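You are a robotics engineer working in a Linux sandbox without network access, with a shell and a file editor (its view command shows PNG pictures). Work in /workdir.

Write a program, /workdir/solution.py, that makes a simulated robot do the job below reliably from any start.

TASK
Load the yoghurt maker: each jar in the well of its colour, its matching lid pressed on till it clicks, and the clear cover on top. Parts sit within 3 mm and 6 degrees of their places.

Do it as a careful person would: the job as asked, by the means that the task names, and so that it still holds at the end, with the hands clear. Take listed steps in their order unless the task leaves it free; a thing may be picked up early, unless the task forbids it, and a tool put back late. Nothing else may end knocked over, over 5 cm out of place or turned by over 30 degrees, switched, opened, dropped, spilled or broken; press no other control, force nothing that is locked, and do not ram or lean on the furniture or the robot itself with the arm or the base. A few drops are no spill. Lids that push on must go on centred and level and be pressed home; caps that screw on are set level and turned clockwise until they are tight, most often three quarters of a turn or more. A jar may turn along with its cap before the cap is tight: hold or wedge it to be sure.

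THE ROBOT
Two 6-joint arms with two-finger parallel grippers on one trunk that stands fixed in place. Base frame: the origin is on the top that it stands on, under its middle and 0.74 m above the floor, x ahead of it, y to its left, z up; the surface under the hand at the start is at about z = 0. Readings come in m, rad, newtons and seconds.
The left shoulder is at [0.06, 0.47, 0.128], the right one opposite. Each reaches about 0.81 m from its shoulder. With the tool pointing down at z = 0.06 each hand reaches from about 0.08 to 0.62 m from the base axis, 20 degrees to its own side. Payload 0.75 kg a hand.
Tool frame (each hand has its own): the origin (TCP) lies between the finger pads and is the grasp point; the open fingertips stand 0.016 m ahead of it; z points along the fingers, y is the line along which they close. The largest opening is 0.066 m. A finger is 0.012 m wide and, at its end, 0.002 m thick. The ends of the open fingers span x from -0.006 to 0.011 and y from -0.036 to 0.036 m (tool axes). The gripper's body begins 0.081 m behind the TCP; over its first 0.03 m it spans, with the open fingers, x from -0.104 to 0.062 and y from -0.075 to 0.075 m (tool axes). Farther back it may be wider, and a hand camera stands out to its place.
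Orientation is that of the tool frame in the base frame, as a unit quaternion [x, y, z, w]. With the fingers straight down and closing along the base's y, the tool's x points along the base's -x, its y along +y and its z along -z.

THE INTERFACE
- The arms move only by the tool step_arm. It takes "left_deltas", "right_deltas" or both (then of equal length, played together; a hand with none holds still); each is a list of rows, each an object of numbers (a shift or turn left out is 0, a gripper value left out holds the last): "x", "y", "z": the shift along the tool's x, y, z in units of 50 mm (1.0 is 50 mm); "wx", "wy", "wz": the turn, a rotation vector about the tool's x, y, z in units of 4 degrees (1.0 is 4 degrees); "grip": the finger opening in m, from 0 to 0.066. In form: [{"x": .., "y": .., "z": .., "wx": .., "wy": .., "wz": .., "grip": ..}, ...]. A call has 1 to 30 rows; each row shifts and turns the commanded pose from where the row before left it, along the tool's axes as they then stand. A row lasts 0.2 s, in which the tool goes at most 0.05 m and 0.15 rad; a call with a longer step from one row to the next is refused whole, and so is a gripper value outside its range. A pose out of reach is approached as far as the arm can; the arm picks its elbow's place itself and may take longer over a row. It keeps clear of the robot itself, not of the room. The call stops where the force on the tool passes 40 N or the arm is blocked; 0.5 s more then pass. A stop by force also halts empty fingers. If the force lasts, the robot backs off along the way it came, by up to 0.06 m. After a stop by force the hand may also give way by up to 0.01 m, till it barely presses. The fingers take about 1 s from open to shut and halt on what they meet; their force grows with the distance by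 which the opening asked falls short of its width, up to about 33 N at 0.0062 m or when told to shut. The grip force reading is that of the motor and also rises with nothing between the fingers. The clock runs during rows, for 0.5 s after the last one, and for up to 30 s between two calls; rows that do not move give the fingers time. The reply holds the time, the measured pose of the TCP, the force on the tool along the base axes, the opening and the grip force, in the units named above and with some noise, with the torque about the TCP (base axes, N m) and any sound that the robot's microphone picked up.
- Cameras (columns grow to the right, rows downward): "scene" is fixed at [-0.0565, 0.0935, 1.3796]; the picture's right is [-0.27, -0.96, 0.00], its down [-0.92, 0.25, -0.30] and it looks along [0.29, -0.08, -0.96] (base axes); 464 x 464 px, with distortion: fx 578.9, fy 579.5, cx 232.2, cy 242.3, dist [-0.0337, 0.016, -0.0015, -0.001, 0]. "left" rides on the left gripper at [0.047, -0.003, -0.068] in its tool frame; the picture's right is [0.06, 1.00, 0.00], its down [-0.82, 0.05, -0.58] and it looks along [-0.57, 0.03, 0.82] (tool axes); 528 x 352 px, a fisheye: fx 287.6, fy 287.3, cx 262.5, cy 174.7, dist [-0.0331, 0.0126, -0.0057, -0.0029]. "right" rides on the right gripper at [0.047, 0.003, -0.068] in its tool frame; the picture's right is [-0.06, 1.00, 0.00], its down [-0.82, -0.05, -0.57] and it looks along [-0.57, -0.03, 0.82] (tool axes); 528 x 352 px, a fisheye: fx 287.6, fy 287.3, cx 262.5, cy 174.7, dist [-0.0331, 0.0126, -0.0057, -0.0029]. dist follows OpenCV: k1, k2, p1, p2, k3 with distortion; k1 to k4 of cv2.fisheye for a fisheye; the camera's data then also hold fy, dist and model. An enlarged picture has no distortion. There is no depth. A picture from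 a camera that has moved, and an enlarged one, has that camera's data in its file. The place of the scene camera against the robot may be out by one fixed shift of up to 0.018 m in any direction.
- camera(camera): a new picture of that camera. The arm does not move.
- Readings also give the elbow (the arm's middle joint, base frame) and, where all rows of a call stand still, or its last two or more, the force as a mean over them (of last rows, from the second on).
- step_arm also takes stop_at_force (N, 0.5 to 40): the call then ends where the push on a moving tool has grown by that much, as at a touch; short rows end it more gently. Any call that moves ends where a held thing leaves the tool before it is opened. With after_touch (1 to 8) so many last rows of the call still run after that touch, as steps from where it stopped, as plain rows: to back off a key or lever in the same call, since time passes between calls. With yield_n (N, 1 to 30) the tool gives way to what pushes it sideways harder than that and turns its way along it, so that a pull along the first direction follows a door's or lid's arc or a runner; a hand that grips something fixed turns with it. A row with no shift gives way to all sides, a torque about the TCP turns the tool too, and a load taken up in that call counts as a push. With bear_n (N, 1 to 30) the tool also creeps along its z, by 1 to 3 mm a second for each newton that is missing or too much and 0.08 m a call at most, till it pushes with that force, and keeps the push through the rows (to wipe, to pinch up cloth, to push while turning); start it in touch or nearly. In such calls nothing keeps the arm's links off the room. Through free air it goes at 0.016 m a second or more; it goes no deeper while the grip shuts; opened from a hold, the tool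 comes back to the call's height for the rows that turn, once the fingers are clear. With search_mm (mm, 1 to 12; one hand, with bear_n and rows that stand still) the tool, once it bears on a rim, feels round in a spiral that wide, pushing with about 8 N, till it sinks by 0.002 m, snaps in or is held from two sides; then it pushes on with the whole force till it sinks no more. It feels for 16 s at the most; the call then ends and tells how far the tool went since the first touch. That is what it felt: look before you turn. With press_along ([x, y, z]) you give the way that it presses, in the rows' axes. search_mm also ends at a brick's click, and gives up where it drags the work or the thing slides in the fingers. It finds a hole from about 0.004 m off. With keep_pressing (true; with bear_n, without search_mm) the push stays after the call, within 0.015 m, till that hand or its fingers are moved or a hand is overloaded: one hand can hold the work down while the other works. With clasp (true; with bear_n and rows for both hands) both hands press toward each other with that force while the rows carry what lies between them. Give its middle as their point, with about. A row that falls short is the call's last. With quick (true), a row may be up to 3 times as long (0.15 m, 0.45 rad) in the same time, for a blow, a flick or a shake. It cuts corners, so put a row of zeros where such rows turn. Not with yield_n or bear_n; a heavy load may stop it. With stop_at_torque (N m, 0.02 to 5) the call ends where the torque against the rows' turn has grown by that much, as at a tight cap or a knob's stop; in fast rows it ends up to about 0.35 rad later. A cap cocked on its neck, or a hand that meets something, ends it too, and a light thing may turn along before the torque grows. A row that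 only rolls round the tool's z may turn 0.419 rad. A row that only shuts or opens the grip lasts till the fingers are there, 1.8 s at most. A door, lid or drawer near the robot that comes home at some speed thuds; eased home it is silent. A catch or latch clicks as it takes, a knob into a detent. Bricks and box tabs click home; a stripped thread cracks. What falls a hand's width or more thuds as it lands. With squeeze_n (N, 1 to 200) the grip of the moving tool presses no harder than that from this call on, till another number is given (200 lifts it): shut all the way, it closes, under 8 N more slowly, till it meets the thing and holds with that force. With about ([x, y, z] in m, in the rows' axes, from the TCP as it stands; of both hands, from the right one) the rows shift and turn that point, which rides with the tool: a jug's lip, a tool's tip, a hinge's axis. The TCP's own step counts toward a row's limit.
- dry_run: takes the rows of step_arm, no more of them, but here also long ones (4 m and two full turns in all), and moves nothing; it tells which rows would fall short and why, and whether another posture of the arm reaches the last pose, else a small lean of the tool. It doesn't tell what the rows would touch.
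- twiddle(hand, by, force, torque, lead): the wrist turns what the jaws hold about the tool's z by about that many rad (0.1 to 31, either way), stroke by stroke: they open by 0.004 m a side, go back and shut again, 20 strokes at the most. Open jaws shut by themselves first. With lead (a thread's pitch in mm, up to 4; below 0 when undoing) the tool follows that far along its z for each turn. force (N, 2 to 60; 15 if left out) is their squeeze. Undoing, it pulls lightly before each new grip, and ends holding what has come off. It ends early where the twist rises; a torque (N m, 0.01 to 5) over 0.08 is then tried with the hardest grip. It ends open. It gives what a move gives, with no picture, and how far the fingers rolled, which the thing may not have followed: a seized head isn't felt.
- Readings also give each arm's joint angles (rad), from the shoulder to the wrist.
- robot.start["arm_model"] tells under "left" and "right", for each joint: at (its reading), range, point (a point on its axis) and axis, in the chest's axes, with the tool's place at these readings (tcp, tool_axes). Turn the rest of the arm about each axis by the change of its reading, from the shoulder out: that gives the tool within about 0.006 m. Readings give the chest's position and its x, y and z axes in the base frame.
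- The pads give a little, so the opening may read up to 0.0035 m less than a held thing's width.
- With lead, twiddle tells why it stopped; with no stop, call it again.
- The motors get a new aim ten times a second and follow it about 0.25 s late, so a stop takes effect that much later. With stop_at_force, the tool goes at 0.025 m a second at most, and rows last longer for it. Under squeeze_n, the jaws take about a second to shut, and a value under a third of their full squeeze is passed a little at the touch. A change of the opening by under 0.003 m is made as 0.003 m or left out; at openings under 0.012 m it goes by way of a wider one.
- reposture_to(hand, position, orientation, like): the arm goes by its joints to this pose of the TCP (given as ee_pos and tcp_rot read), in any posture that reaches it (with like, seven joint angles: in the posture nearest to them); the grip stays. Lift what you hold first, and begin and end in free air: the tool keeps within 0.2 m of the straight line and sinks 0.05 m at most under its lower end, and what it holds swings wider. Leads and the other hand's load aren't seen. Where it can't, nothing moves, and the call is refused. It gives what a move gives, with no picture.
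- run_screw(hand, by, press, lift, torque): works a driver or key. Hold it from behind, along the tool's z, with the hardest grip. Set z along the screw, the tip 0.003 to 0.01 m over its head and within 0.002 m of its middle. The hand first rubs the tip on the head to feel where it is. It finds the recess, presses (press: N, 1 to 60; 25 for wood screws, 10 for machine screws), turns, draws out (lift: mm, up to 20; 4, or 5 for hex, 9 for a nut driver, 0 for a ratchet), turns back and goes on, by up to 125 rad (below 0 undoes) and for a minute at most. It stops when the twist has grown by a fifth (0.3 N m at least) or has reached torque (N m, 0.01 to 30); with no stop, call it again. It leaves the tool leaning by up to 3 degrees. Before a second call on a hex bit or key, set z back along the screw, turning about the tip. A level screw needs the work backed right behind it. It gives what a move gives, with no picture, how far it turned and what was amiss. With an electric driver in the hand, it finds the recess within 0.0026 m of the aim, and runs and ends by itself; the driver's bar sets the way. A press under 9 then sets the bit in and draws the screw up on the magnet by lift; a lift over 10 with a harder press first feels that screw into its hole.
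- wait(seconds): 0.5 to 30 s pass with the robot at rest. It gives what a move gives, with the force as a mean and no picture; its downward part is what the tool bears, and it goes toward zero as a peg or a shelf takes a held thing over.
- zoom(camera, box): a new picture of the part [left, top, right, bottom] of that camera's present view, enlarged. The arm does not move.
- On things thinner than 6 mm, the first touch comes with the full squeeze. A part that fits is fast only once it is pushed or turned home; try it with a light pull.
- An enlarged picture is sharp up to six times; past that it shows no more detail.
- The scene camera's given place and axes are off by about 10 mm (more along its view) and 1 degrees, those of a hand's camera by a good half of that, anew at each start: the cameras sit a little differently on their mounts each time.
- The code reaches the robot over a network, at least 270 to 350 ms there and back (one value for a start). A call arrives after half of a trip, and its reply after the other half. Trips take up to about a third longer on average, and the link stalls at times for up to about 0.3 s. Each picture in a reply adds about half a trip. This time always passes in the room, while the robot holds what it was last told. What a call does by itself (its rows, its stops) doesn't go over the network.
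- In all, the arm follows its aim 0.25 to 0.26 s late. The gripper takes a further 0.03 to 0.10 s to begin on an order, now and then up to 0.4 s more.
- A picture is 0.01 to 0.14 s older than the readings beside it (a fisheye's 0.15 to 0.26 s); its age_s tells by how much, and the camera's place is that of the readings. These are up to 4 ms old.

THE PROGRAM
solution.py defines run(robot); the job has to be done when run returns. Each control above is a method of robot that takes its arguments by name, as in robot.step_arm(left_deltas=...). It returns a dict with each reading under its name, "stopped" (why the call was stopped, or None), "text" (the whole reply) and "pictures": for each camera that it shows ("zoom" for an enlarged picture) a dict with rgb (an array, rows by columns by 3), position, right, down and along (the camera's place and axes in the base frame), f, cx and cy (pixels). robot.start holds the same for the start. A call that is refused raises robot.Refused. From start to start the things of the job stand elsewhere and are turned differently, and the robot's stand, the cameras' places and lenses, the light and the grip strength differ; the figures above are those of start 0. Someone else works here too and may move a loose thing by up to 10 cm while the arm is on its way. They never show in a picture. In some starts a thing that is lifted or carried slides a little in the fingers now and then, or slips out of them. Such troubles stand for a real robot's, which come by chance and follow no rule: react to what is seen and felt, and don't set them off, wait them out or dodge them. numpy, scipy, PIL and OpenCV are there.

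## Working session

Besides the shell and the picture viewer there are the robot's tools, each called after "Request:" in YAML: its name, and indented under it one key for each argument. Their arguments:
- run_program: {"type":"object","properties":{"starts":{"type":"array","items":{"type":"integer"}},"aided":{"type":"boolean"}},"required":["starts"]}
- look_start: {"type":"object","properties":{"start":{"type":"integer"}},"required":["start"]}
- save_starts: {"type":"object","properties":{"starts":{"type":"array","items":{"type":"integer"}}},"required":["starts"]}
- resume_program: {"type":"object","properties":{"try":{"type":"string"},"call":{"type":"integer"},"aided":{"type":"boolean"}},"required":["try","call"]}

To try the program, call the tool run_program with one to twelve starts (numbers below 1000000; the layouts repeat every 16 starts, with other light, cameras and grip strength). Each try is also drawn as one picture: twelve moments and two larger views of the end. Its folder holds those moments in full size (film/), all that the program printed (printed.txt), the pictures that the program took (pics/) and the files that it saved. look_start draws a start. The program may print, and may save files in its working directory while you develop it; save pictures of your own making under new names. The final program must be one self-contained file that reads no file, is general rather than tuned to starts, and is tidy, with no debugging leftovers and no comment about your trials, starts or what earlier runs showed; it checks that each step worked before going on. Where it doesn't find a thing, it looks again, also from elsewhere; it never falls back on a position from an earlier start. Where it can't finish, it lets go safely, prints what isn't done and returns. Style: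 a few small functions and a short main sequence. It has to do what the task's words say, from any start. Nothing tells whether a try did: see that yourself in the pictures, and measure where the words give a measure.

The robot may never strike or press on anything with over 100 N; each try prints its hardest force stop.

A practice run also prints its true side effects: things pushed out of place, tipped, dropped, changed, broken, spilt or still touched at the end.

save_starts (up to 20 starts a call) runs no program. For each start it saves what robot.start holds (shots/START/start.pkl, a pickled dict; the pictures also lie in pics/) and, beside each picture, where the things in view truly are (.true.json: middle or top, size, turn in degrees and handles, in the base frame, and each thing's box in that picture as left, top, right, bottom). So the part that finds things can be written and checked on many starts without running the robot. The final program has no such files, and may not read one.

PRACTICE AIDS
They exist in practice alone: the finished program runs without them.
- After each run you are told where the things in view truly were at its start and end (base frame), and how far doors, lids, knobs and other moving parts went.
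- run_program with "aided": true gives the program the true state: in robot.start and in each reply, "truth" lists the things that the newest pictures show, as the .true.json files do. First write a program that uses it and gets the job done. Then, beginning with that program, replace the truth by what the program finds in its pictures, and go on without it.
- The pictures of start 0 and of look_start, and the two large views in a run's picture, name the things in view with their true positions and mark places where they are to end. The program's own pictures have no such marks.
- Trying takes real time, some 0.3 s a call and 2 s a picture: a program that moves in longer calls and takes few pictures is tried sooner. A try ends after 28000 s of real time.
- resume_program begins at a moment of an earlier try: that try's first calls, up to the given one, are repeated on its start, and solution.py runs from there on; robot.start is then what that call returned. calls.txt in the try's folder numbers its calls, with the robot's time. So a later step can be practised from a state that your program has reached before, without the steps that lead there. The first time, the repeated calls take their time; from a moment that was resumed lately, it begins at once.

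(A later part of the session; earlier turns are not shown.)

```bash
cd /workdir && cat src/p2_motion.py
```

```text
# ---------------------------------------------------------------- hands

class Trouble(Exception):
    """A step did not go as planned."""


PAD = np.array([3.5, 0, 10])
TRAVEL_HEIGHT = 112
STICTION = np.array([0.12, 0.75, 0, 0.46, 0.17, 0.17, 0.17])
HAND_POINTS = np.concatenate([
    lattice((-1, 9), (-35, 35), [16]), lattice((-6, 12), (-42, 42), [0]), lattice((-11, 17), (-51, 51), [-20]),
    lattice((-18, 5, 30), (-78, -58, -38, 38, 58, 78), [-38]), lattice((30, 65), (-22, 0, 22), [-60]),
    lattice((-104, -70, -35, 0, 30, 62), (-75, -38, 0, 38, 75), [-81]), lattice((-104, 62), (-75, 0, 75), [-115])])


def heading(pose):
    return bearing(pose[..., :3, 1]) - 90


def pointing(place, yaw, tilt=0):
    """The tool's pose at a place, fingers down, its camera facing yaw, and tilted that way."""
    return shift(*place) @ turn(z=yaw) @ turn(y=180 - tilt)


def raised(poses, points):
    """The poses, lifted as far as it takes for the points to pass over everything on the table."""
    poses = poses.copy()
    poses[..., 2, 3] += np.maximum(0, TRAVEL_HEIGHT - carry(poses, points)[..., 2].min(-1))
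    return poses


def blend(a, b, pace, spin=None):
    """Poses from a to b, at most pace apart, turning by spin about the vertical on the way."""
    spin = wrap(heading(b) - heading(a)) if spin is None else spin
    rest = a[:3, :3].T @ turn(z=-spin)[:3, :3] @ gap(turn(z=spin) @ a, b)[3:]
    way = b[:3, 3] - a[:3, 3]
    count = int(max(norm(way) / pace, (abs(spin) + norm(rest)) / 6)) + 1
    return np.array([nudged(a, s * np.r_[way, 0, 0, spin]) @ turn(*s * rest) for s in np.linspace(0, 1, count + 1)])


def as_row(a, b):
    step = gap(np.eye(4), np.linalg.inv(a) @ b) / (50, 50, 50, 4, 4, 4)
    return dict(zip(("x", "y", "z", "wx", "wy", "wz"), map(float, step)))


def beyond(value, soft, hard):
    """A cost that sets in at soft and is prohibitive past hard."""
    return 50 * np.clip((value - soft) / (hard - soft), 0, 3) ** 2 + 1000 * (value > hard)


def angle_between(a, b):
    return np.degrees(np.arctan2(norm(np.cross(a, b)), (a * b).sum(-1)))


class Hand:
    """One arm with its gripper and camera."""

    def __init__(self, robot, side):
        self.robot, self.side = robot, side
        self.model, self.chest = robot.start["arm_model"][side], 1000 * np.array(robot.start["chest position"])
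        self.shoulder = self.chest + 1000 * np.array(self.model["point"][1])
        self.out = np.sign(self.shoulder[1])
        self.nominal, self.mount = None, Fit(None, -1, 0)
        self.load, self.hold = None, None
        self.lag = 0 * STICTION
        self.note(robot.start)

    def note(self, reply):
        self.pose, self.width = tool_pose(reply, self.side), 1000 * reply[self.side + "_grip_width"]
        link, columns = shift(*self.chest), []
        for at, point, axis, angle in zip(*(np.array(self.model[k]) for k in ("at", "point", "axis")), reply[self.side + "_joint angles"]):
            link = link @ shift(*1000 * point) @ turn(*np.degrees(angle - at) * axis)
            spin = link[:3, :3] @ axis
            columns.append(np.r_[np.cross(np.radians(spin), self.pose[:3, 3] - link[:3, 3]), spin])
            link = link @ shift(*-1000 * point)
        self.jacobian = np.transpose(columns)

    def play(self, rows, **options):
        reply = self.robot.step_arm(**{self.side + "_deltas": rows}, **options)
        self.note(reply)
        if self.load and not self.has(self.load[0]):
            raise Trouble(f"the {title(self.load)} left the hand")
        return reply

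    def has(self, kind):
        return abs(self.width - GRIP_WIDTH[kind]) < 3

    def grip(self, width):
        self.play([{"grip": width / 1000}])

    def joint_step(self, a, b):
        return np.linalg.pinv(self.jacobian) @ gap(a, b)

    def follow(self, poses):
        """Goes through the poses, and keeps count of how far each joint trails its command."""
        rows = [as_row(a, b) for a, b in zip(poses, poses[1:])] + [{}]
        for first in range(0, len(rows), 30):
            if self.play(rows[first:first + 30])["stopped"]:
                self.lag = 0 * STICTION
                raise Trouble(f"the {self.side} arm met something")
        for a, b in zip(poses, poses[1:]):
            self.lag = np.clip(self.lag + self.joint_step(a, b), -STICTION, STICTION)

    def move(self, goal, pace=12):
        """Goes straight to a pose, leading each joint by what it takes to get it going."""
        need = self.joint_step(self.pose, goal)
        lead = self.jacobian @ np.where(abs(need) > 0.1, np.sign(need) * STICTION - self.lag, 0)
        self.follow([self.pose] + [nudged(pose, lead) for pose in blend(self.pose, goal, pace)[1:]])

    def travel(self, goal):
        """Goes up, across and down to a pose."""
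        points = np.r_[HAND_POINTS, hull(self.load[0], self.hold)] if self.load else HAND_POINTS
        for _ in range(2):
            if raised(self.pose, points)[2, 3] > self.pose[2, 3] + 6:
                self.move(raised(self.pose, points), 20)
        spin = wrap(heading(goal) - heading(self.pose))
        ways = [raised(blend(self.pose, raised(goal, points), 35, s), points) for s in (spin, spin - 360 * np.sign(spin))]
        self.follow([self.pose, *min(ways, key=lambda way: self.strain(way).max() + len(way))[1:]])
        if norm(gap(self.pose, goal)) > 8:
            self.move(goal, 25)

    def park(self):
        home = pointing(self.shoulder + (230, -60 * self.out, 110), 0)
        if norm(gap(self.pose, home)) > 30:
            self.travel(home)

    def strain(self, poses):
        """How near these poses bring the arm to the ends of its reach and of its wrist's joints."""
        wrist = poses[:, :3, 3] - 200 * poses[:, :3, 2] - self.shoulder
        far = norm(wrist)
        slope = np.arcsin(wrist[:, 2] / far) - np.arccos(np.clip((far ** 2 + 300 ** 2 - 306 ** 2) / (600 * far), -1, 1))
        forearm = polar(np.cos(slope), bearing(wrist)) + np.sin(slope)[:, None] * UP
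        hinge, pitch = np.cross(forearm, poses[:, :3, 2]), angle_between(forearm, poses[:, :3, 2])
        return (beyond(far, 560, 594) + beyond(-far, -230, -170) + beyond(pitch, 105, 120) + beyond(-pitch, -35, -15)
                + beyond(angle_between(hinge, polar(1, bearing(wrist) + 90)), 60, 110)
                + beyond(angle_between(hinge, poses[:, :3, 1]), 100, 165))

    def picture(self):
        return self.robot.camera(camera=self.side)["pictures"][self.side]

    def calibrate(self, picture):
        """Learns where the camera sits, if the open fingers show better in this picture than before."""
        self.nominal = np.linalg.inv(self.pose) @ camera_pose(picture) if self.nominal is None else self.nominal
        self.mount = max(self.mount, measure_mount(picture, self.nominal, self.width), key=lambda fit: fit.support)

    def view(self, picture):
        return snapshot(picture, self.nominal, self.mount.pose, self.width)

    def look(self):
        view = self.view(self.picture())
        self.pose = view.tool
        return view


# ---------------------------------------------------------------- planning

GRIP_WIDTH = dict(jar=49.5, lid=51, cover=27.5)
GRIP_HEIGHT = dict(jar=50, lid=10.5, cover=69)
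TILTS = np.arange(-90, 91, 5)
Move = namedtuple("Move", "hand tilt roll target target_roll final")


def title(key):
    return " ".join(filter(None, key[::-1]))


def grasp(kind, tilt):
    """The tool's pose in the frame of a part that it holds with that tilt."""
    height = GRIP_HEIGHT[kind] - (abs(tilt) / 10 if kind == "jar" else 0)
    return pointing(height * UP, 0, tilt) @ shift(*-PAD)


def squared(pose):
    """The pose of a round thing, rolled about its axis so that its y axis is level."""
    slant = lean(pose)
    return shift(*pose[:3, 3]) @ turn(z=bearing(pose[:3, 2]) if slant > 1 else 0) @ turn(y=slant)


def clearance(points, scene, hands):
    """The distance of points from the nearest thing in the scene, or of the robot's stand."""
    columns = [(shift(), Body(55, 900))] + [(shift(*hand.shoulder[:2]), Body(80, 190)) for hand in hands]
    least = np.full(points.shape[:-1], 999.0)
    for pose, body in columns + [(pose, BODY[key[0]]) for key, pose in scene.items() if key[0] in BODY]:
        p = carry(np.linalg.inv(pose), points)
        out, over = norm(p[..., :2]) - body.radius, abs(p[..., 2] - body.height / 2) - body.height / 2
        least = np.minimum(least, np.where(np.minimum(out, over) > 0, np.hypot(out, over), np.maximum(out, over)))
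    if LEAFLET in scene:
        x, y, z = np.moveaxis(carry(np.linalg.inv(scene[LEAFLET]), points), -1, 0)
        least = np.minimum(least, np.maximum(np.maximum(0.45 * z - 0.89 * x, abs(y) - 215), z - 270))
    return least


def grasp_costs(hands, kind, pose, others, tilts=TILTS, facing=None):
    """For each hand and tilt, the cost of holding a part at a pose, and the best roll about its axis."""
    rolls = np.arange(0, 360, 15)
    grasps = np.array([grasp(kind, tilt) for tilt in TILTS])
    tools = np.array([pose @ turn(z=roll) for roll in rolls])[None] @ grasps[:, None]
    worth = (tools[..., 2, 2] < -0.4) & (abs(tools[..., 2, 1]) < 0.55) & np.isin(TILTS, tilts)[:, None]
    tools = tools[worth]
    stages = [tools @ shift(z=-back) for back in (0, 35, 90)]
    points = np.concatenate([carry(stage, HAND_POINTS) for stage in stages], 1)
    cost = beyond(-clearance(points, others, hands).min(1), -35, -6) + beyond(-points[:, 12:len(HAND_POINTS), 2].min(1), -35, -20)
    cost += (angle_between(tools[:, :3, 2], -UP) / 8) ** 2 + (tools[:, 2, 1] * 12) ** 2
    cost += (25 * np.exp(-((TILTS + 20) / 11) ** 2)[:, None] + 0 * worth)[worth]
    if facing is not None:
        cost += (wrap(heading(tools) - facing) / 25) ** 2
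    load = carry(np.linalg.inv(tools), hull(kind, pose))
    lifted = raised(tools, np.concatenate([HAND_POINTS + 0 * load[:, :1], load], 1))
    table = np.full((len(hands),) + worth.shape, 9999.0)
    for row, hand in zip(table, hands):
        row[worth] = cost + np.max([hand.strain(p) for p in (tools, lifted, raised(stages[2], HAND_POINTS))], 0)
    return table.min(2), rolls[table.argmin(2)]


def free_spots(hands, others, count=14):
    """Level places with room around them, those that both hands reach first."""
    places = lattice(np.arange(90, 500, 15), np.arange(-360, 420, 15), [20.0])
    room = np.minimum(clearance(places, others, hands), 110)
    if BOARD in others:
        edge = abs(carry(np.linalg.inv(others[BOARD]), places)[:, :2]).max(1) - 125
        room = np.minimum(room, 2 * abs(edge) - 30)
    score = room - 0.5 * np.maximum(0, np.max([norm(places - hand.shoulder) for hand in hands], 0) - 560)
    spots = []
    for i in np.argsort(-score):
        if room[i] > 55 and len(spots) < count and all(norm(places[i] - spot) > 55 for spot in spots):
            spots.append(places[i])
    return [shift(*spot[:2]) for spot in spots], [room[(places == spot).all(1)][0] for spot in spots]


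def seat(maker, key):
    """The pose in which a part is to end."""
    kind, colour = key
    if kind == "cover":
        return maker @ shift(z=DECK)
    return well(maker, colour, WELL_FLOOR if kind == "jar" else LID_SEAT)


def plan(hands, scene, key):
    """The next move of a part: to its seat, or else to a spot from where it gets there."""
    if key not in scene or MAKER not in scene:
        raise Trouble(f"the {title(key if MAKER in scene else MAKER)} is nowhere to be seen")
    kind, others = key[0], {k: pose for k, pose in scene.items() if k != key}
    goal = squared(seat(scene[MAKER], key))
    inward = None if kind == "cover" else bearing(scene[MAKER][:3, 3] - goal[:3, 3])
    below = [MAKER] + [part for part in PARTS if key[1] in (None, part[1])]
    loose = {k: pose for k, pose in others.items() if k not in below}
    here, rolls = grasp_costs(hands, kind, squared(scene[key]), others)
    there, goal_rolls = grasp_costs(hands, kind, goal, loose, range(-5, 16), inward)
    there += (TILTS / 3) ** 2
    options = [(here + there, goal, goal_rolls, True)]
    if kind != "cover" and (here + there).min() > 100:
        spots, rooms = free_spots(hands, others)
        tilts = TILTS[(here.min(0) < 1000) | (abs(TILTS) <= 15)]
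        for spot, room in zip(spots, rooms):
            costs, spot_rolls = grasp_costs(hands, kind, spot, others, tilts)
            options.append((here + costs + min((costs + there).min(), 400) + 100 + beyond(-room, -100, -50), spot, spot_rolls, False))
    if kind == "jar" and min(option[0].min() for option in options) > 1000:
        spot = max(zip(rooms, spots), key=lambda pair: pair[0])[1]
        for yaw in range(0, 360, 45):
            lying = spot @ shift(z=25) @ turn(z=yaw) @ turn(y=90) @ shift(z=-36)
            costs, spot_rolls = grasp_costs(hands, kind, lying, others)
            standing = grasp_costs(hands, kind, spot, others)[0]
            options.append((here + costs + (costs + standing).min() / 2 + 200, lying, spot_rolls, False))
    costs, target, target_rolls, final = min(options, key=lambda option: option[0].min())
    h, t = np.unravel_index(costs.argmin(), costs.shape)
    plan.cost = costs.min(), here[h, t]
    if costs.min() > 1000:
        raise Trouble(f"no safe way to take the {title(key)}")
    return Move(hands[h], TILTS[t], rolls[h, t], target, target_rolls[h, t], final)


def plan_aside(hands, scene, move):
    """A move that takes the part in the hand to the best free spot."""
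    key, t = move.hand.load, list(TILTS).index(move.tilt)
    others = {k: pose for k, pose in scene.items() if k != key}
    options = []
    for spot, room in zip(*free_spots(hands, others)):
        costs, rolls = grasp_costs(hands, key[0], spot, others, [move.tilt])
        h = hands.index(move.hand)
        options.append((costs[h, t] + beyond(-room, -100, -50), move._replace(target=spot, target_roll=rolls[h, t])))
    return min(options, key=lambda option: option[0])[1]
```

```bash
cd /workdir && cat src/p3_task.py && cat dev/dbg.py
```

```text
# ---------------------------------------------------------------- looking around

STATIONS = ([(380, 250, 0, 15), (310, 250, 0, 10), (210, 250, 0, 5), (100, 250, 0, 0)],
            [(200, 400, -40, 0), (330, 400, -40, 10), (330, 130, 20, 10), (170, 140, 20, 0)])


def survey(hands, wanted, scene):
    """Looks over the table, from more places if need be, and enters what it finds in the scene."""
    shots = []
    for stations in STATIONS:
        for hand in hands:
            hand.park()
        for hand in hands:
            for x, y, yaw, tilt in stations:
                hand.travel(pointing((x, y * hand.out, 300), yaw * hand.out, tilt))
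                shots.append((hand, hand.picture()))
                hand.calibrate(shots[-1][1])
            hand.park()
        views = [hand.view(picture) for hand, picture in shots]
        found = reconcile(views, sightings(views, wanted, {}))
        if all(key in found for key in wanted):
            break
    for key in wanted:
        scene.pop(key, None)
    for key, pose in found.items():
        scene[key] = pose if key[0] == "jar" and lean(pose) > 20 else onto(pose, shift(*pose[:3, 3]))


def onto(pose, target):
    """The pose, brought to the target's place and axis without a roll about that axis."""
    return nudged(pose, np.r_[target[:3, 3] - pose[:3, 3], swing(pose[:3, 2], target[:3, 2])])


def sight(view, key, guess, span, slack):
    """The pose of a thing that should be near the guess."""
    fit = track(view, OUTLINE[key], guess, span, slack)
    if fit.support < 0.45 or key[0] != "jar" and fit.quality < 0.1:
        fit = search(view, key, lambda places: norm(places - guess[:3, 3]) < 130)
        if fit.quality < SURE[key[0]]:
            raise Trouble(f"the {title(key)} is not where it was")
    return fit.pose


# ---------------------------------------------------------------- taking and setting down

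def take(move, scene, key):
    """Closes in on a part, looking at each stage, and grips it. False if it lies otherwise than planned."""
    hand, grip = move.hand, grasp(key[0], move.tilt)
    planned = squared(scene[key]) @ turn(z=move.roll)
    hand.travel(planned @ grip @ shift(25, 0, -90))
    pose = onto(planned, sight(hand.look(), key, planned, 30, (15, 15)))
    if norm(middle(key[0], pose) - middle(key[0], planned)) > 30 or norm(gap(pose, planned)[3:]) > 13:
        scene[key] = pose
        return False
    for back in (45, 18, 0):
        for _ in range(3):
            hand.move(pose @ grip @ shift(z=-back))
            last, pose = pose, onto(pose, sight(hand.look(), key, pose, 9, (5, 2)))
            if norm(gap(last, pose)[:3]) > 15:
                scene[key] = pose
                hand.move(hand.pose @ shift(z=back - 80))
                return False
            off = (np.linalg.inv(hand.pose) @ pose @ grip)[:3, 3] - back * UP
            if norm(off * (1, 1, 0.8)) < 2.5 + back / 12:
                break
    hand.hold = np.linalg.inv(hand.pose) @ pose
    hand.grip(0)
    if not hand.has(key[0]):
        raise Trouble(f"the {title(key)} is not in the grip")
    hand.load = key
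    see_load(hand, afresh=True)
    return True


def see_load(hand, afresh=False):
    """Looks, measures how the part sits in the fingers if it has slid, and blanks it out of the view."""
    view = hand.look()
    held = hand.pose @ hand.hold
    top = view.fit(OUTLINE[hand.load][:1], held, (5, 0.1))
    if afresh or top.support < 0.45 or norm(gap(held, top.pose)[:3]) > 1.5:
        fit = track(view, OUTLINE[hand.load], held, 9, (4, 6))
        if fit.support > 0.35:
            hand.hold = np.linalg.inv(hand.pose) @ onto(held, fit.pose)
    hide_part(view, hand.load[0], hand.pose @ hand.hold)
    return view


def hide_part(view, kind, pose):
    view.hide(hull("knob", pose @ shift(z=57), 1) if kind == "cover" else hull(kind, pose, 1))


def steer(hand, target):
    """The tool pose that brings the part in the hand to a target."""
    return onto(hand.pose @ hand.hold, target) @ np.linalg.inv(hand.hold)


def bring(move, key):
    """Carries the part to above its target."""
    hand = move.hand
    tool = move.target @ turn(z=move.target_roll) @ np.linalg.inv(hand.hold)
    hand.travel(raised(tool, np.r_[HAND_POINTS, hull(key[0], hand.hold)]))


def bear(hand, force, seconds):
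    """Sinks straight down till it presses with that force."""
    hand.play([{}] * int(seconds * 5), bear_n=force, press_along=[float(v) for v in -hand.pose[2, :3]])


def let_go(hand):
    hand.load = None
    hand.grip(min(OPEN, hand.width + 13))
    hand.move(hand.pose @ shift(z=-50))
    hand.grip(OPEN)


def set_down(move, scene, key):
    hand = move.hand
    bring(move, key)
    see_load(hand)
    hand.move(shift(z=20) @ steer(hand, move.target), 20)
    bear(hand, 3, 2.6)
    scene[key] = hand.pose @ hand.hold
    let_go(hand)


# ---------------------------------------------------------------- seating

ENTRY = dict(jar=26, lid=10, cover=10)


def see_maker(view, scene, key):
    """Measures where the maker stands while a part is brought to it."""
    if key == COVER:
        fit = track(view, LOADED_MAKER, scene[MAKER], 30, (10, 4))
        if fit.support < 0.45:
            raise Trouble("the maker is not where it was")
        return fit.pose
    maker = sight(view, MAKER, scene[MAKER], 24, (10, 4))
    for other in PARTS[:PARTS.index(key)]:
        hide_part(view, other[0], seat(maker, other))
    return view.fit(OUTLINE[MAKER], maker, (5, 3), (3, 2, 2)).pose


def over_seat(hand, scene):
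    """Looks, and tells the pose of the part in the hand relative to its seat."""
    scene[MAKER] = see_maker(see_load(hand), scene, hand.load)
    return np.linalg.inv(seat(scene[MAKER], hand.load)) @ hand.pose @ hand.hold


def lower(hand, scene, height, pace):
    """Brings the part level to a height over its seat; the maker's axis shows the true vertical."""
    step = gap(hand.pose, steer(hand, seat(scene[MAKER], hand.load) @ shift(z=height)))
    step[:3] = turn(*swing(scene[MAKER][:3, 2], UP))[:3, :3] @ step[:3]
    goal = nudged(hand.pose, step)
    hand.move(goal, pace)
    return goal


def line_up(hand, scene, height):
    """Lowers the part in stages, looking at it and its seat, till it is centred and level at a height."""
    for look in range(12):
        place = over_seat(hand, scene)
        if norm(place[:2, 3]) < 1 + look / 10 and lean(place) < 1.5 + look / 10 and -2 < place[2, 3] - height < 4:
            return
        above = max(0, place[2, 3] - height)
        lower(hand, scene, height + (above if norm(place[:2, 3]) > 8 else max(0, above - 15) / 3), 12)
    raise Trouble(f"the {title(hand.load)} does not line up")


def enter(hand, scene):
    """Starts the part into its seat with a light push; if it catches on the rim, lifts it and aims anew."""
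    kind = hand.load[0]
    for _ in range(5):
        line_up(hand, scene, ENTRY[kind] + 3)
        goal = lower(hand, scene, ENTRY[kind] - 8, 3)
        place = over_seat(hand, scene)
        if place[2, 3] < ENTRY[kind] - 4.5 or kind == "lid" and norm(place[:2, 3]) < 1.5 and lean(place) < 3:
            return
        hand.move(shift(*gap(goal, hand.pose)[:3] + 3 * UP) @ hand.pose)
    raise Trouble(f"the {title(hand.load)} does not go in")


def press(hand, force):
    """Pushes straight down till the force has grown by that much, and eases off; tells if it clicked."""
    start = hand.pose
    reply = hand.play([as_row(start, shift(z=-4) @ start)] * 20, stop_at_force=force)
    if not reply["stopped"]:
        hand.move(shift(z=hand.pose[2, 3] - start[2, 3] + 80) @ hand.pose)
    return "snap" in str(reply.get("heard"))


def is_home(place):
    return norm(place[:2, 3]) < 3.5 and abs(place[2, 3]) < 3 and lean(place) < 5


def seat_part(hand, scene):
    """Puts the part in the hand into its seat; a lid is pressed till it clicks."""
    enter(hand, scene)
    if hand.load[0] != "lid":
        lower(hand, scene, 2, 4)
        bear(hand, 4, 1.4)
    elif not any(press(hand, force) for force in (20, 28)) and not is_home(over_seat(hand, scene)):
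        raise Trouble(f"the {title(hand.load)} does not click")


def is_seated(hand, scene, key):
    """Looks whether a part that was let go sits in its place."""
    view = hand.look()
    fit = track(view, OUTLINE[key], seat(scene[MAKER], key), 12, (5, 2))
    hide_part(view, key[0], fit.pose)
    scene[MAKER], scene[key] = see_maker(view, scene, key), fit.pose
    if fit.support < 0.35:
        raise Trouble(f"the {title(key)} does not show in its seat")
    return is_home(np.linalg.inv(seat(scene[MAKER], key)) @ fit.pose)


# ---------------------------------------------------------------- the job

def install(hands, scene, key):
    """Gets a part into its seat, by way of free spots where it has to be stood up or handed over."""
    for _ in range(8):
        move = plan(hands, scene, key)
        hands[1 - hands.index(move.hand)].park()
        try:
            if not take(move, scene, key):
                continue
            if not move.final:
                set_down(move, scene, key)
                continue
            bring(move, key)
            seat_part(move.hand, scene)
        except (Trouble, move.hand.robot.Refused):
            give_up_move(hands, scene, move)
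            raise
        let_go(move.hand)
        if is_seated(move.hand, scene, key):
            return
    raise Trouble(f"the {title(key)} does not get into its seat")


def give_up_move(hands, scene, move):
    """Leaves the hand open and clear, with what it still holds set down on a free spot."""
    hand = move.hand
    if hand.load and hand.has(hand.load[0]):
        set_down(plan_aside(hands, scene, move), scene, hand.load)
    else:
        hand.load = None
        hand.grip(OPEN)
        hand.move(hand.pose @ shift(z=-50))


def run(robot):
    hands, scene = [Hand(robot, side) for side in ("left", "right")], {}
    todo = list(PARTS)
    for _ in range(4):
        try:
            survey(hands, todo + [MAKER, BOARD, LEAFLET], scene)
            while todo:
                install(hands, scene, todo[0])
                todo.pop(0)
            break
        except (Trouble, robot.Refused) as trouble:
            print("Starting afresh:", trouble)
    for hand in hands:
        hand.park()
    print("Not done: " + ", ".join(map(title, todo)) if todo else "The yoghurt maker is loaded.")


# ======== dev tail
import sys, pickle, traceback, time
np.set_printoptions(precision=1,suppress=True,linewidth=200)
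NAMES={('jar','blue'):'blueberry yoghurt jar',('jar','red'):'cherry yoghurt jar',('jar','green'):'apple yoghurt jar',('jar','yellow'):'lemon yoghurt jar',('maker',None):'yoghurt maker',('cover',None):'clear cover',('board',None):'yoghurt board',('leaflet',None):'yoghurt leaflet'}|{('lid',c):c+' jar lid' for c in COLOURS}
class Logger:
    def __init__(s,robot):
        s.r=robot; s.start=robot.start; s.Refused=robot.Refused; s.log=[('start',{},robot.start)]; s.last=dict(robot.start); s.T={}; s.notes=[]; s.lines=[]
    def __getattr__(s,n):
        f=getattr(s.r,n)
        def g(**k):
            r=f(**k); s.log.append((n,k,r)); s.last.update(r)
            for t in r.get('truth',[]): s.T[t['name']]=t
            if r.get('stopped') or r.get('heard'): say('   !',n,str(r.get('stopped'))[:110],r.get('heard'))
            return r
        return g
def say(*a): LG.lines.append('[%d] '%(len(LG.log)-1)+' '.join(map(str,a)))
def tc(key):
    t=LG.T.get(NAMES[key]); return (1000*np.array(t['centre']),t['tilt']) if t else (np.full(3,np.nan),np.nan)
def seat_err(key):
    m=LG.T.get(NAMES[MAKER])
    if not m: return ''
    M=shift(*1000*np.array(m['centre'][:2]))@turn(z=m['yaw']); c,t=tc(key)
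    return '%s t%s'%(c-middle(key[0],seat(M,key)),t)
def wrapf(name,after=None,before=None):
    f=globals()[name]
    def g(*a,**k):
        if before: before(*a,**k)
        r=f(*a,**k)
        if after: after(r,*a,**k)
        return r
    globals()[name]=g
def note(kind,view,key,fit): LG.notes.append((len(LG.log)-1,kind,key,fit,view.eye,view.tool))
wrapf('plan',lambda m,h,s,key:say('PLAN',title(key),m.hand.side,'tilt',m.tilt,'roll',m.roll,'to',m.target[:3,3],'final' if m.final else '','cost',np.array(plan.cost)))
def okey(o): return [k for k in OUTLINE if OUTLINE[k] is o or k==MAKER and o is LOADED_MAKER][0]
wrapf('track',lambda f,v,o,g,*a:(note('track',v,okey(o),f),say('  track',title(okey(o)),'s%d q%d'%(100*f.support,100*f.quality),gap(g,onto(g,f.pose)))))
wrapf('see_maker',lambda r,v,s,k:note('maker',v,MAKER,Fit(r,0,0)))
wrapf('take',lambda r,m,s,key:say(' took',r,'w %.1f'%m.hand.width,gap(np.linalg.inv(grasp(key[0],m.tilt)),m.hand.hold) if r else ''))
wrapf('survey',lambda r,h,w,s:(LG.notes.append((len(LG.log)-1,'scene',dict(s),[(x.nominal,x.mount) for x in h])),say('SURVEY missing',[k for k in w if k not in s],[(gap(x.nominal,x.mount.pose)[:3],round(x.mount.support,2)) for x in h])))
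wrapf('over_seat',lambda r,h,s:(LG.notes.append((len(LG.log)-1,'over',h.load,Fit(h.pose@h.hold,0,0),h.pose@h.mount.pose,h.pose)),say('   off',s[MAKER][:3,:3]@r[:3,3] if 0 else turn(z=bearing(s[MAKER][:3,0]))[:3,:3]@r[:3,3],'t%.1f'%lean(r),'true',seat_err(h.load),'Fz',LG.last[h.side+'_force'][2])))
wrapf('enter',lambda r,h,s:say(' entered'))
wrapf('press',lambda r,h,f:say(' press',f,r,'F',LG.last[h.side+'_force'],seat_err(h.load)))
_z=[0]
wrapf('bear',lambda r,h,*a,**k:say(' bear',a,k,'moved',h.pose[:3,3]-_z[0],'F',LG.last[h.side+'_force']),lambda h,*a,**k:_z.__setitem__(0,h.pose[:3,3]))
wrapf('is_seated',lambda r,h,s,k:say(' SEATED',r,title(k),turn(z=bearing(s[MAKER][:3,0]))[:3,:3]@(np.linalg.inv(seat(s[MAKER],k))@s[k])[:3,3],'t%.1f'%lean(np.linalg.inv(s[MAKER])@s[k]),'true',seat_err(k)))
wrapf('set_down',lambda r,m,s,k:say(' set down',middle(k[0],s[k]),tc(k)))
wrapf('give_up_move',None,lambda *a:say(' TROUBLE',sys.exc_info()[1]))
_print=print
def print(*a): _print(*a); say('PRINT',*a)
_run=run
def run(robot):
    global LG
    LG=Logger(robot)
    try: (globals().get('experiment') or _run)(LG)
    except Exception: say(traceback.format_exc()); _print(traceback.format_exc()[-120:])
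    finally:
        pickle.dump(LG.log,open('log.pkl','wb')); pickle.dump([tuple(tuple(x) if isinstance(x,Fit) else x for x in n) if n[1]!='scene' else (n[0],n[1],n[2],[(a,tuple(b)) for a,b in n[3]]) for n in LG.notes],open('notes.pkl','wb')); open('trace.txt','w').write('\n'.join(LG.lines)+'\n')
```

```bash
cd /workdir && ls runs | tail -20; grep "^\[" runs/013_start21/trace.txt | grep -v "  track" | cut -c1-170 | head -150
```

```text
009_start25
009_start28
009_start29
009_start30
009_start43
009_start46
009_start47
009_start49
009_start51
010_start6
011_start2
011_start21
011_start6
012_start2
012_start21
012_start6
013_start1
013_start21
013_start6
013_start7
[20] SURVEY missing [] [(array([ 2.1,  0.7, -4.8]), np.float64(0.97)), (array([ 4.3,  0.1, -1.3]), np.float64(0.97))]
[20] PLAN blue jar left tilt 15 roll 255 to [334.7 -45.4  14.4] final cost [63.9  3.5]
[30]  took True w 49.0 [ 1.5  0.1 -0.5  0.1 -0.2 -0.1]
[34]    off [ 1.6 -7.4 93.1] t0.8 true [-1.6 -7.5 95. ] t2 Fz 2.6
[36]    off [-1.2  0.5 39.6] t0.5 true [-2.6  0.5 42. ] t1 Fz -1.1
[38]    off [-1.3 -0.8 31.5] t1.8 true [-2.6 -1.5 33. ] t2 Fz -2.0
[40]    off [ 0.8 -2.4 33.2] t0.5 true [ 0.4 -3.5 35. ] t0 Fz -4.3
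[42]    off [-0.1  1.9 23.2] t0.5 true [-0.6  1.5 25. ] t0 Fz -1.5
[44]    off [ 1.5 -0.7 34.8] t0.5 true [ 0.4 -1.5 36. ] t1 Fz -3.1
[46]    off [-1.2  1.2 24. ] t0.4 true [-1.6  0.5 25. ] t0 Fz -0.8
[48]    off [ 2.8 -0.7 34.4] t0.5 true [ 2.4 -1.5 36. ] t1 Fz -4.0
[50]    off [-1.9 -0.2 25.7] t0.0 true [-2.6 -1.5 27. ] t1 Fz 0.5
[52]    off [-0.  -0.3 29.3] t0.6 true [-0.6 -1.5 31. ] t1 Fz -2.6
[54]    off [-0.4  1.7 17.8] t0.2 true [-0.6  0.5 19. ] t1 Fz -1.0
[54]  entered
[56]  bear (4, 1.4) {} moved [ 0.1  0.2 -5.7] F [-4.0, 7.0, 2.6]
[60]  SEATED True blue jar [ 0.1 -0.9  0.1] t0.6 true [ 0.4 -1.5  0. ] t0
[60] PLAN red jar left tilt 65 roll 345 to [ 64.5 124.5  25. ]  cost [310.7  60.2]
[71]  took True w 48.9 [ 1.3  0.7 -0.1 -0.4  0.9  0.7]
[76]  bear (3, 2.6) {} moved [  0.    0.  -13.7] F [0.7, -0.5, 3.5]
[79]  set down [ 90.1 147.7  28. ] (array([ 86., 144.,  25.]), 90)
[79] PLAN red jar left tilt 55 roll 0 to [  90. -255.    0.]  cost [219.8  32.4]
[91]  took True w 49.1 [ 2.2  0.  -1.9  0.   3.4 -0.2]
[97]  bear (3, 2.6) {} moved [  0.4  -1.5 -14.5] F [0.3, 0.7, 5.3]
[100]  set down [  88.2 -256.7   37.6] (array([  83., -263.,   36.]), 0)
[100] PLAN red jar right tilt 0 roll 0 to [ 328.4 -115.5   12.8] final cost [3.1 0.9]
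[114]  took True w 49.1 [-0.   0.2 -1.5 -0.4 -1.4  0.2]
[117]    off [ -7.1   8.6 104.3] t5.0 true [ -3.5   8.6 105. ] t5 Fz -5.1
[119]    off [ -1.1   1.5 102. ] t1.1 true [ -0.5   1.6 102. ] t0 Fz 0.6
[121]    off [ 1.7  0.7 48.6] t1.7 true [ 1.5  0.6 49. ] t1 Fz 1.6
[123]    off [ 4.1 -0.4 30.3] t1.7 true [ 2.5 -0.4 31. ] t1 Fz 0.4
[125]    off [-1.5  1.6 30.1] t0.7 true [-1.5  1.6 31. ] t3 Fz -3.5
[127]    off [ 0.3 -1.1 26.6] t0.1 true [-0.5 -0.4 27. ] t2 Fz -2.0
[129]    off [ 4.4  0.8 31.9] t3.5 true [ 0.5  0.6 32. ] t2 Fz -7.7
[131]    off [ 1.5 -0.3 30.2] t0.4 true [-0.5  0.6 30. ] t5 Fz -3.7
[133]    off [ 3.9 -0.3 18.1] t0.3 true [ 1.5 -0.4 18. ] t5 Fz 1.5
[133]  entered
[135]  bear (4, 1.4) {} moved [ 0.  0. -2.] F [3.9, 1.4, 5.7]
[139]  SEATED True red jar [ 0.8 -1.4 -0.4] t1.2 true [-0.5 -0.4  0. ] t0
[139] PLAN green jar left tilt -5 roll 225 to [135.  30.   0.]  cost [130.1   4.3]
[154]  took True w 48.9 [ 0.7  0.8  0.  -0.6 -0.1  0.1]
[159]  bear (3, 2.6) {} moved [  0.1   0.  -22.8] F [-0.5, 0.8, 2.3]
[162]  set down [134.   29.7  41.8] (array([132.,  17.,  36.]), 0)
[162] PLAN green jar right tilt 0 roll 15 to [ 254.1 -120.7   13.3] final cost [12.2 10.4]
[174]  took True w 48.6 [ 0.5 -0.9 -1.3  0.8 -0.2 -0.1]
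[177]    off [ 3.1 -2.1 98.8] t0.9 true [  2.6  -2.5 100. ] t1 Fz 0.2
[179]    off [-1.3  1.6 45.8] t1.2 true [-1.4  1.5 47. ] t1 Fz 2.2
[181]    off [ 0.1  0.3 30.9] t0.3 true [ 0.6  0.5 32. ] t1 Fz 2.2
[183]    off [ 0.7 -3.8 18.7] t3.5 true [-0.4 -1.5 19. ] t1 Fz 2.1
[183]  entered
[185]  bear (4, 1.4) {} moved [ 0.   0.  -0.3] F [-2.5, -5.6, 2.3]
[189]  SEATED True green jar [-1.3 -0.9 -1.3] t1.9 true [ 1.6 -0.5  0. ] t0
[189] PLAN yellow jar left tilt 10 roll 300 to [253.  -37.7  17.4] final cost [25.3  1.6]
[201]  took True w 48.8 [-1.2  0.6 -0.4 -0.4 -0.  -0. ]
[205]    off [-3.8 -4.7 92.3] t2.1 true [-5.5 -4.6 92. ] t3 Fz 1.9
[207]    off [ 0.4 -1.7 49.2] t0.6 true [-0.5 -1.6 49. ] t2 Fz 0.5
[209]    off [ 0.6  1.8 30.9] t2.1 true [-0.5  1.4 31. ] t2 Fz -1.3
[211]    off [-0.2 -3.2 34.1] t0.7 true [ 0.5 -3.6 35. ] t1 Fz -3.8
[213]    off [-1.3  2.  26.4] t0.6 true [-0.5  1.4 26. ] t1 Fz 0.1
[215]    off [ 1.1  0.1 26.7] t0.3 true [ 1.5 -0.6 27. ] t0 Fz -3.6
[217]    off [ 0.1 -0.4 29.9] t0.0 true [ 0.5 -1.6 30. ] t0 Fz -3.6
[219]    off [-1.   0.3 19.7] t0.1 true [-0.5 -0.6 20. ] t0 Fz 1.6
[219]  entered
[221]  bear (4, 1.4) {} moved [ 0.9 -1.7 -2.8] F [-2.0, 4.1, 1.2]
[225]  SEATED True yellow jar [ 0.5 -0.6  0.9] t1.3 true [ 0.5 -0.6  0. ] t0
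[225] PLAN blue lid left tilt 15 roll 270 to [336.4 -36.7  74.1] final cost [62.8  3.5]
[238]  took True w 51.0 [-0.2  0.1 -1.   0.  -0.1 -0.1]
[242]    off [-2.   1.2 33.2] t0.9 true [-1.6  0.5 34. ] t1 Fz 0.5
[244]    off [-0.4  0.1 14. ] t0.3 true [ 0.4 -0.5 14. ] t1 Fz 0.8
[246]    off [-0.4 -1.3  7.5] t0.6 true [ 0.4 -1.5  7. ] t2 Fz 2.1
[246]  entered
[247]    ! step_arm stopped in row 11 (left hand): the force on the tool changed by as much as was asked; the commanded pose now l snap
[247]  press 20 True F [-6.0, 12.5, -3.8] [ 0.4 -0.5  2. ] t2
[251]  SEATED True blue lid [-1.1  0.7 -1.6] t5.0 true [-0.6  0.5  0. ] t0
[251] PLAN red lid left tilt 5 roll 0 to [150.  75.   0.]  cost [127.8   0.5]
[264]  took True w 51.3 [-1.2  0.1 -1.9  0.8  1.3  0.1]
[270]  bear (3, 2.6) {} moved [  0.   -1.  -16.1] F [-0.1, 0.9, 8.7]
[273]  set down [151.7  74.4  10.6] (array([146.,  63.,   8.]), 0)
[273] PLAN red lid right tilt 10 roll 105 to [ 330.6 -116.    73.5] final cost [26.   2.4]
[290]  took True w 51.3 [-0.6 -0.2 -2.7  0.5 -0.2  0.3]
[293]    off [-0.6  7.8 39.8] t5.7 true [-0.5  7.6 40. ] t6 Fz -2.9
[295]    off [-3.3 -1.5 25.2] t1.0 true [-3.5 -1.4 25. ] t1 Fz -0.8
[297]    off [ 0.8  0.8 11.9] t0.4 true [ 0.5  0.6 12. ] t1 Fz -0.3
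[299]    off [0.7 0.5 7.6] t0.2 true [0.5 0.6 8. ] t1 Fz 14.2
[299]  entered
[300]    ! step_arm stopped in row 9 (right hand): the force on the tool changed by as much as was asked; the commanded pose now l snap
[300]  press 20 True F [-3.0, -2.7, -2.3] [0.5 0.6 1. ] t2
[304]  SEATED True red lid [ 0.4  0.3 -0.4] t0.7 true [0.5 0.6 0. ] t0
[304] PLAN green lid left tilt 5 roll 0 to [150.  75.   0.]  cost [117.7   0.5]
[318]  took True w 51.0 [-0.9  0.  -2.7  0.9  0.9 -0.2]
[324]  bear (3, 2.6) {} moved [  0.2  -0.7 -16.2] F [-0.1, -0.3, 7.8]
[327]  set down [150.6  78.5  10.4] (array([145.,  68.,   8.]), 0)
[327] PLAN green lid right tilt 10 roll 105 to [ 253.1 -121.6   73.4] final cost [16.7  2.4]
[340]  took True w 51.0 [-1.5 -0.1 -3.5 -0.  -0.6 -0.1]
[343]    off [ 1.8 -0.1 38.3] t0.7 true [ 1.6 -0.5 38. ] t2 Fz -0.4
[345]    off [ 0.2 -0.7 15.3] t0.5 true [ 0.6 -0.5 15. ] t2 Fz 3.8
[347]    off [-0.3 -0.9  1.9] t0.3 true [ 0.6 -0.5  2. ] t1 Fz 4.2
[347]  entered
[348]    ! step_arm stopped in row 5 (right hand): the force on the tool changed by as much as was asked; the commanded pose now l snap
[348]  press 20 True F [-1.3, -1.9, -1.0] [ 0.6 -0.5  0. ] t1
[352]  SEATED True green lid [-0.7 -1.3 -0.8] t1.2 true [-0.4 -1.5  0. ] t0
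[352] PLAN yellow lid left tilt 10 roll 0 to [251.4 -37.1  79.8] final cost [17.3  1.6]
[364]  took True w 51.0 [-1.   0.2 -0.9  0.  -0.4  0.2]
[367]    off [-8.2 -3.1 41.5] t4.3 true [-8.5 -3.6 42. ] t5 Fz -2.8
[369]    off [ 3.9  0.9 41.3] t0.0 true [ 4.5  0.4 42. ] t1 Fz -3.1
[371]    off [-1.  -0.5 15.6] t1.0 true [-1.5 -1.6 15. ] t0 Fz 2.8
[373]    off [-0.2 -0.8  5.1] t0.3 true [ 0.5 -1.6  5. ] t2 Fz 0.5
[373]  entered
[374]    ! step_arm stopped in row 10 (left hand): the force on the tool changed by as much as was asked; the commanded pose now l snap
[374]  press 20 True F [-4.5, 12.0, -3.4] [ 0.5 -0.6  2. ] t1
[378]  SEATED True yellow lid [ 0.4  0.3 -1.8] t1.1 true [-0.5  0.4  0. ] t0
[378] PLAN cover right tilt 0 roll 0 to [292.4 -72.5  38.4] final cost [2.  0.9]
[390]  took True w 27.0 [-0.1 -1.8  1.2  1.2 -0.3 -0.1]
[393]    off [ 2.6  7.9 79.5] t2.4 true [ 4.  4. 84.] t2 Fz -5.6
[395]    off [ 1.4 -1.7 76.9] t0.0 true [ 1. -5. 81.] t2 Fz 1.0
[397]    off [-0.2 -0.6 36.8] t1.3 true [-1. -4. 41.] t1 Fz 0.5
[399]    off [ 0.4  0.2 20.3] t0.9 true [ 0. -2. 24.] t2 Fz 1.5
[401]  TROUBLE the maker is not where it was
[406]  bear (3, 2.6) {} moved [  0.6   0.4 -14.5] F [0.2, -0.1, 2.0]
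[409]  set down [  89.1 -192.    43.8] (array([  91., -199.,   41.]), 0)
[409] PRINT Starting afresh: the maker is not where it was
[428] SURVEY missing [] [(array([ 2.1,  0.6, -4.9]), np.float64(0.97)), (array([ 4.3,  0.1, -1.3]), np.float64(0.97))]
[428] PLAN cover right tilt 0 roll 0 to [282.8 -81.   42.7] final cost [1.8 0.9]
[433]  took False w 66.0 
[433] PLAN cover right tilt 0 roll 135 to [282.8 -81.   42.7] final cost [2.  1.1]
[443]  took True w 27.0 [-1.8 -0.4  2.1  0.2 -0.5 -0.1]
[446]    off [-11.6   0.5  73.8] t1.7 true [-13.   0.  79.] t4 Fz -5.2
[448]    off [-2.2 -0.7 72.2] t0.4 true [-5. -1. 78.] t2 Fz 0.6
[450]    off [ 2.   1.2 30.5] t0.2 true [-1.  1. 36.] t2 Fz 2.3
[452]    off [ 1.2 -2.6 12.3] t0.5 true [-2. -3. 18.] t2 Fz 1.2
[454]    off [ 0.1 -0.7 12. ] t0.1 true [-3. -1. 18.] t2 Fz -2.3
[456]    off [1.1 0.1 3.1] t0.2 true [-2.  0.  9.] t2 Fz 1.5
[456]  entered
[458]  bear (4, 1.4) {} moved [ 0.5  0.1 -1.9] F [4.4, 5.5, 4.2]
[462] PRINT Starting afresh: the maker is not where it was
[502] SURVEY missing [('maker', None)] [(array([ 2.1,  0.6, -4.9]), np.float64(0.97)), (array([ 4.3,  0.1, -1.3]), np.float64(0.97))]
[502] PRINT Starting afresh: the maker is nowhere to be seen
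[540] SURVEY missing [('maker', None)] [(array([ 2.1,  0.6, -4.8]), np.float64(0.97)), (array([ 4.3,  0.1, -1.3]), np.float64(0.97))]
[540] PRINT Starting afresh: the maker is nowhere to be seen
[540] PRINT Not done: cover
```

```bash
cd /workdir && cat dev/rv.py dev/t15.py dev/rc.py dev/calls.py dev/tv.py; ls runs/013_start21 runs/013_start21/film; nproc; free -g
```

```text
"""rebuild views + fits of a run from notes.pkl: usage rv.py RUN idx... [RUN idx...]"""
import sys; sys.path.insert(0,'/workdir/dev')
from tv import *
def load(run):
    log=vis.load(run); notes=pickle.load(open(f'/workdir/runs/{run}/notes.pkl','rb')); return log,notes
def view_at(log,notes,i):
    ns=[n for n in notes if n[0]==i and n[1]!='scene']
    name,k,r=log[i]; side=k['camera']; p=r['pictures'][side]
    w=[x[2][side+'_grip_width'] for x in log[:i] if side+'_grip_width' in x[2]][-1]*1000
    sc=[n for n in notes if n[1]=='scene']; sc=([n for n in sc if n[0]<=i] or sc)[-1]; nom,m=sc[3][side=='right']
    v=snapshot(p,nom,m[0],w); v.pic=p; v.side=side; v.width=w
    v.truth={t['name']:t for x in log[:i+1] for t in x[2].get('truth',[])}
    return v,[(n[2],Fit(*n[3])) for n in ns if n[3][0] is not None]
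if __name__=='__main__':
    ims=[]; s=1.45 if len([a for a in sys.argv[1:] if '_' not in a])<=4 else 1
    for a in sys.argv[1:]:
        if '_' in a: log,notes=load(a); continue
        v,fits=view_at(log,notes,int(a)); im=overlay(v,list(dict(fits).items()),s); cv2.putText(im,a,(3,14),0,.5,(255,255,255),1); ims.append(im)
    vis.save('rv',ims,2 if s>1 else 3)
"""replay take + line-up looks with the current vision code; compare with truth"""
import sys; sys.path.insert(0,'/workdir/dev')
from rv import *
from multiprocessing import Pool
exec(os.environ.get('X',''))
class H:
    def look(s): return s.v
def job(run):
    log,notes=load(run); T={}; out=[]; h=H(); last=None; done={}; hov=[]
    for i,(n,k,r) in enumerate(log):
        for t in r.get('truth',[]): T[t['name']]=t
        ns=[x for x in notes if x[0]==i and x[1]!='scene']
        if not ns: continue
        v,fits=view_at(log,notes,i); key=fits[0][0]
        if key==MAKER: continue
        w=[x[2][v.side+'_grip_width'] for x in log[:i] if v.side+'_grip_width' in x[2]][-1]
        if w>.06:
            first=last is None or last[0]!=key or last[2]
            g=(fits[0][1].pose if key[0]=='jar' else shift(*fits[0][1].pose[:3,3])) if first else last[1]
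            f=track(v,key,g,9,(15,15) if first else (5,3)); last=(key,f.pose,False); h.load=key; h.hold=np.linalg.inv(v.tool)@f.pose
            hov.append((key[0],i,first,f.support,f.quality,lean(f.pose),T[NAMES[key]]['tilt']))
        elif fits[-1][0]==MAKER and len(fits)>1:
            fresh=not last[2]; last=(key,None,True); h.v=v; before=h.hold; see_load(h,fresh); M=fits[-1][1].pose
            sc={k:seat({MAKER:M},k) for k in NAMES if k[0] in('jar','lid') and NAMES[k] in T and norm(np.subtract(T[NAMES[k]]['centre'],T['yoghurt maker']['centre'])[:2])<.08}; sc[MAKER]=M
            M=see_maker(v,sc,key); P=v.tool@h.hold; m=T['yoghurt maker']; MT=shift(*1000*np.array(m['centre'][:2]))@turn(z=m['yaw'])
            est=middle(key[0],np.linalg.inv(M)@P)-middle(key[0],seat({MAKER:np.eye(4)},key)); t=T[NAMES[key]]
            true=carry(np.linalg.inv(MT),1000*np.array([t['centre']]))[0]-middle(key[0],seat({MAKER:np.eye(4)},key))
            e=(MT[:3,:3]@(est-true)); hd=heading(v.tool); out.append((key,i,np.r_[turn(z=-hd)[:3,:3]@e,lean(np.linalg.inv(M)@P),t['tilt'],true[2],norm(gap(before,h.hold)[3:])]))
        else: last=(key,None,True)
    return run,out,hov
if __name__=='__main__':
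    R=Pool(2).map(job,[a for a in sys.argv[1:] if a[0]!='-'])
    for kind in ('jar','lid','cover'):
        A=np.array([o[2] for r,out,h in R for o in out if o[0][0]==kind and o[2][5]<45])
        if len(A): print(kind,len(A),'mean',A[:,:3].mean(0),'sd',A[:,:3].std(0),'tilt err rms %.1f'%np.sqrt(np.mean((A[:,3]-A[:,4])**2)),'hold change',np.percentile(A[:,6],[50,90,100]))
        B=np.array([x[2:] for r,o,h in R for x in h if x[0]==kind],float)
        if len(B): print('  hover support',100*np.percentile(B[:,1],[0,10,50]),'quality',100*np.percentile(B[:,2],[0,10,50]),'tilt err first',np.percentile(abs(B[:,3]-B[:,4])[B[:,0]==1],[50,90,100]),'later',np.percentile(abs(B[:,3]-B[:,4])[B[:,0]==0],[50,90,100]))
    if '-v' in sys.argv:
        for r,out,h in R:
            for o in out:
                if o[2][5]<45: print(r,title(o[0]),o[1],o[2])
import sys; sys.path.insert(0,'/workdir/dev')
from rv import *
ims=[]
for a in sys.argv[1:]:
    if '_' in a: log,notes=load(a); continue
    v,fits=view_at(log,notes,int(a)); ims+=[crop(v,*fits[0],500)]
vis.save('x',ims,3)
import sys; sys.path.insert(0,'/workdir/dev')
from tv import *
log=vis.load(sys.argv[1]); side=sys.argv[2]
for i in range(int(sys.argv[3]),min(len(log),int(sys.argv[4])+1)):
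    n,k,r=log[i]
    if side+'_ee_pos' not in r: print(i,n); continue
    rows=k.get(side+'_deltas',[]); P=tool_pose(r,side)
    s=np.sum([[x.get(a,0) for a in ('x','y','z')] for x in rows],0)*50 if rows else ''
    print(i,n[:4],len(rows),s,{a:b for a,b in k.items() if 'deltas' not in a and a!='press_along'} or '','at',P[:3,3],'z',swing(-UP,P[:3,2])[:2],'h%.0f'%heading(P),'F',r[side+'_force'],'w%.1f'%(1000*r[side+'_grip_width']),(r['stopped'] or '')[:60],r.get('heard') or '')
import sys,glob,os,pickle,time; sys.path.insert(0,'/workdir/dev'); sys.path.insert(0,'/workdir/src')
from sol import *
import vis
np.set_printoptions(precision=1,suppress=True,linewidth=170)
NAMES={('jar','blue'):'blueberry yoghurt jar',('jar','red'):'cherry yoghurt jar',('jar','green'):'apple yoghurt jar',('jar','yellow'):'lemon yoghurt jar',('maker',None):'yoghurt maker',('cover',None):'clear cover',('board',None):'yoghurt board',('leaflet',None):'yoghurt leaflet'}|{('lid',c):c+' jar lid' for c in COLOURS}
def calib(log):
    out={}
    for side in ('left','right'):
        P=[x for x in vis.pics(log,side) if x[1][side+'_grip_width']>.0655][:3]
        if not P: continue
        nom=np.linalg.inv(tool_pose(P[0][1],side))@camera_pose(P[0][0])
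        out[side]=(nom,max((measure_mount(p,nom,66) for p,r,k in P),key=lambda f:f.support).pose)
    return out
def views(run):
    log=vis.load(run); C=calib(log); T={t['name']:t for t in log[0][2].get('truth',[])}
    for p,r,k in vis.pics(log):
        T={**T,**{t['name']:t for t in r.get('truth',[])}}
        if k.get('camera') not in C or p.get('model')!='fisheye': continue
        side=k['camera']; v=snapshot(p,*C[side],r[side+'_grip_width']*1000); v.pic=p; v.side=side; v.truth=T; v.r=r
        yield v
def centre(key,pose):
    if key[0] in BODY: return middle(key[0],pose)
    return carry(pose,np.array([[0,0,5.]] if key[0]=='board' else [[96.5,0,133]]))[0]
def overlay(v,fits,s=1,mask=False):
    p=dict(v.pic)
    if mask: p['rgb']=np.nan_to_num(v.rgb,nan=128).astype(np.uint8)
    return vis.draw(p,[np.concatenate([v.trace(st,f.pose[None])[1][0] for st in OUTLINE[k]]) for k,f in fits],s)
RUNS=sorted(os.path.basename(r) for r in glob.glob('/workdir/runs/009*'))
def crop(v,key,f,size=380,pad=14):
    uv=np.concatenate([v.trace(st,f.pose[None])[1][0] for st in OUTLINE[key]]); uv=uv[np.isfinite(uv[:,0])]
    c=(uv.max(0)+uv.min(0))/2; h=(uv.max(0)-uv.min(0)).max()/2+pad; s=size/(2*h)
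    im=cv2.warpAffine(v.pic['rgb'],np.array([[s,0,-s*(c[0]-h)],[0,s,-s*(c[1]-h)]]),(size,size),flags=cv2.INTER_CUBIC)
    im=(255*(im/max(150,np.percentile(im,98))).clip(0,1)**.8).astype(np.uint8)
    P=lambda q:tuple(int(round(x)) for x in (q-c+h)*s)
    for q in uv: cv2.circle(im,P(q),1,(255,0,255),-1)
    v.fit(OUTLINE[key],f.pose,(.01,.01),(2,)); pts,tg,good,m=v.debug
    for q in tg[good]: cv2.circle(im,P(q),1,(0,255,255),-1)
    cv2.putText(im,'%d/%d t%d'%(f.support*100,f.quality*100,lean(f.pose)),(3,14),0,.5,(255,255,255),1)
    return im
def hovers(run):
    V=list(views(run))[6:]; out=[]
    for a,b in zip(V[::2],V[1::2]):
        key=min((k for k in NAMES if k[0] in ('jar','lid','cover')),key=lambda k:norm(1000*np.array(a.truth[NAMES[k]]['centre'][:2])-b.tool[:2,3]))
        out.append((key,a,b))
    return out
runs/013_start21:
calls.txt
film
film.png
log.pkl
notes.pkl
pics
printed.txt
solution.py
trace.txt

runs/013_start21/film:
00_0s.png
01_45s.png
02_70s.png
03_107s.png
04_160s.png
05_205s.png
06_287s.png
07_355s.png
08_494s.png
09_681s.png
10_757s.png
11_849s.png
2
               total        used        free      shared  buff/cache   available
Mem:               3           0           3           0           0           3
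Swap:              0           0           0
```

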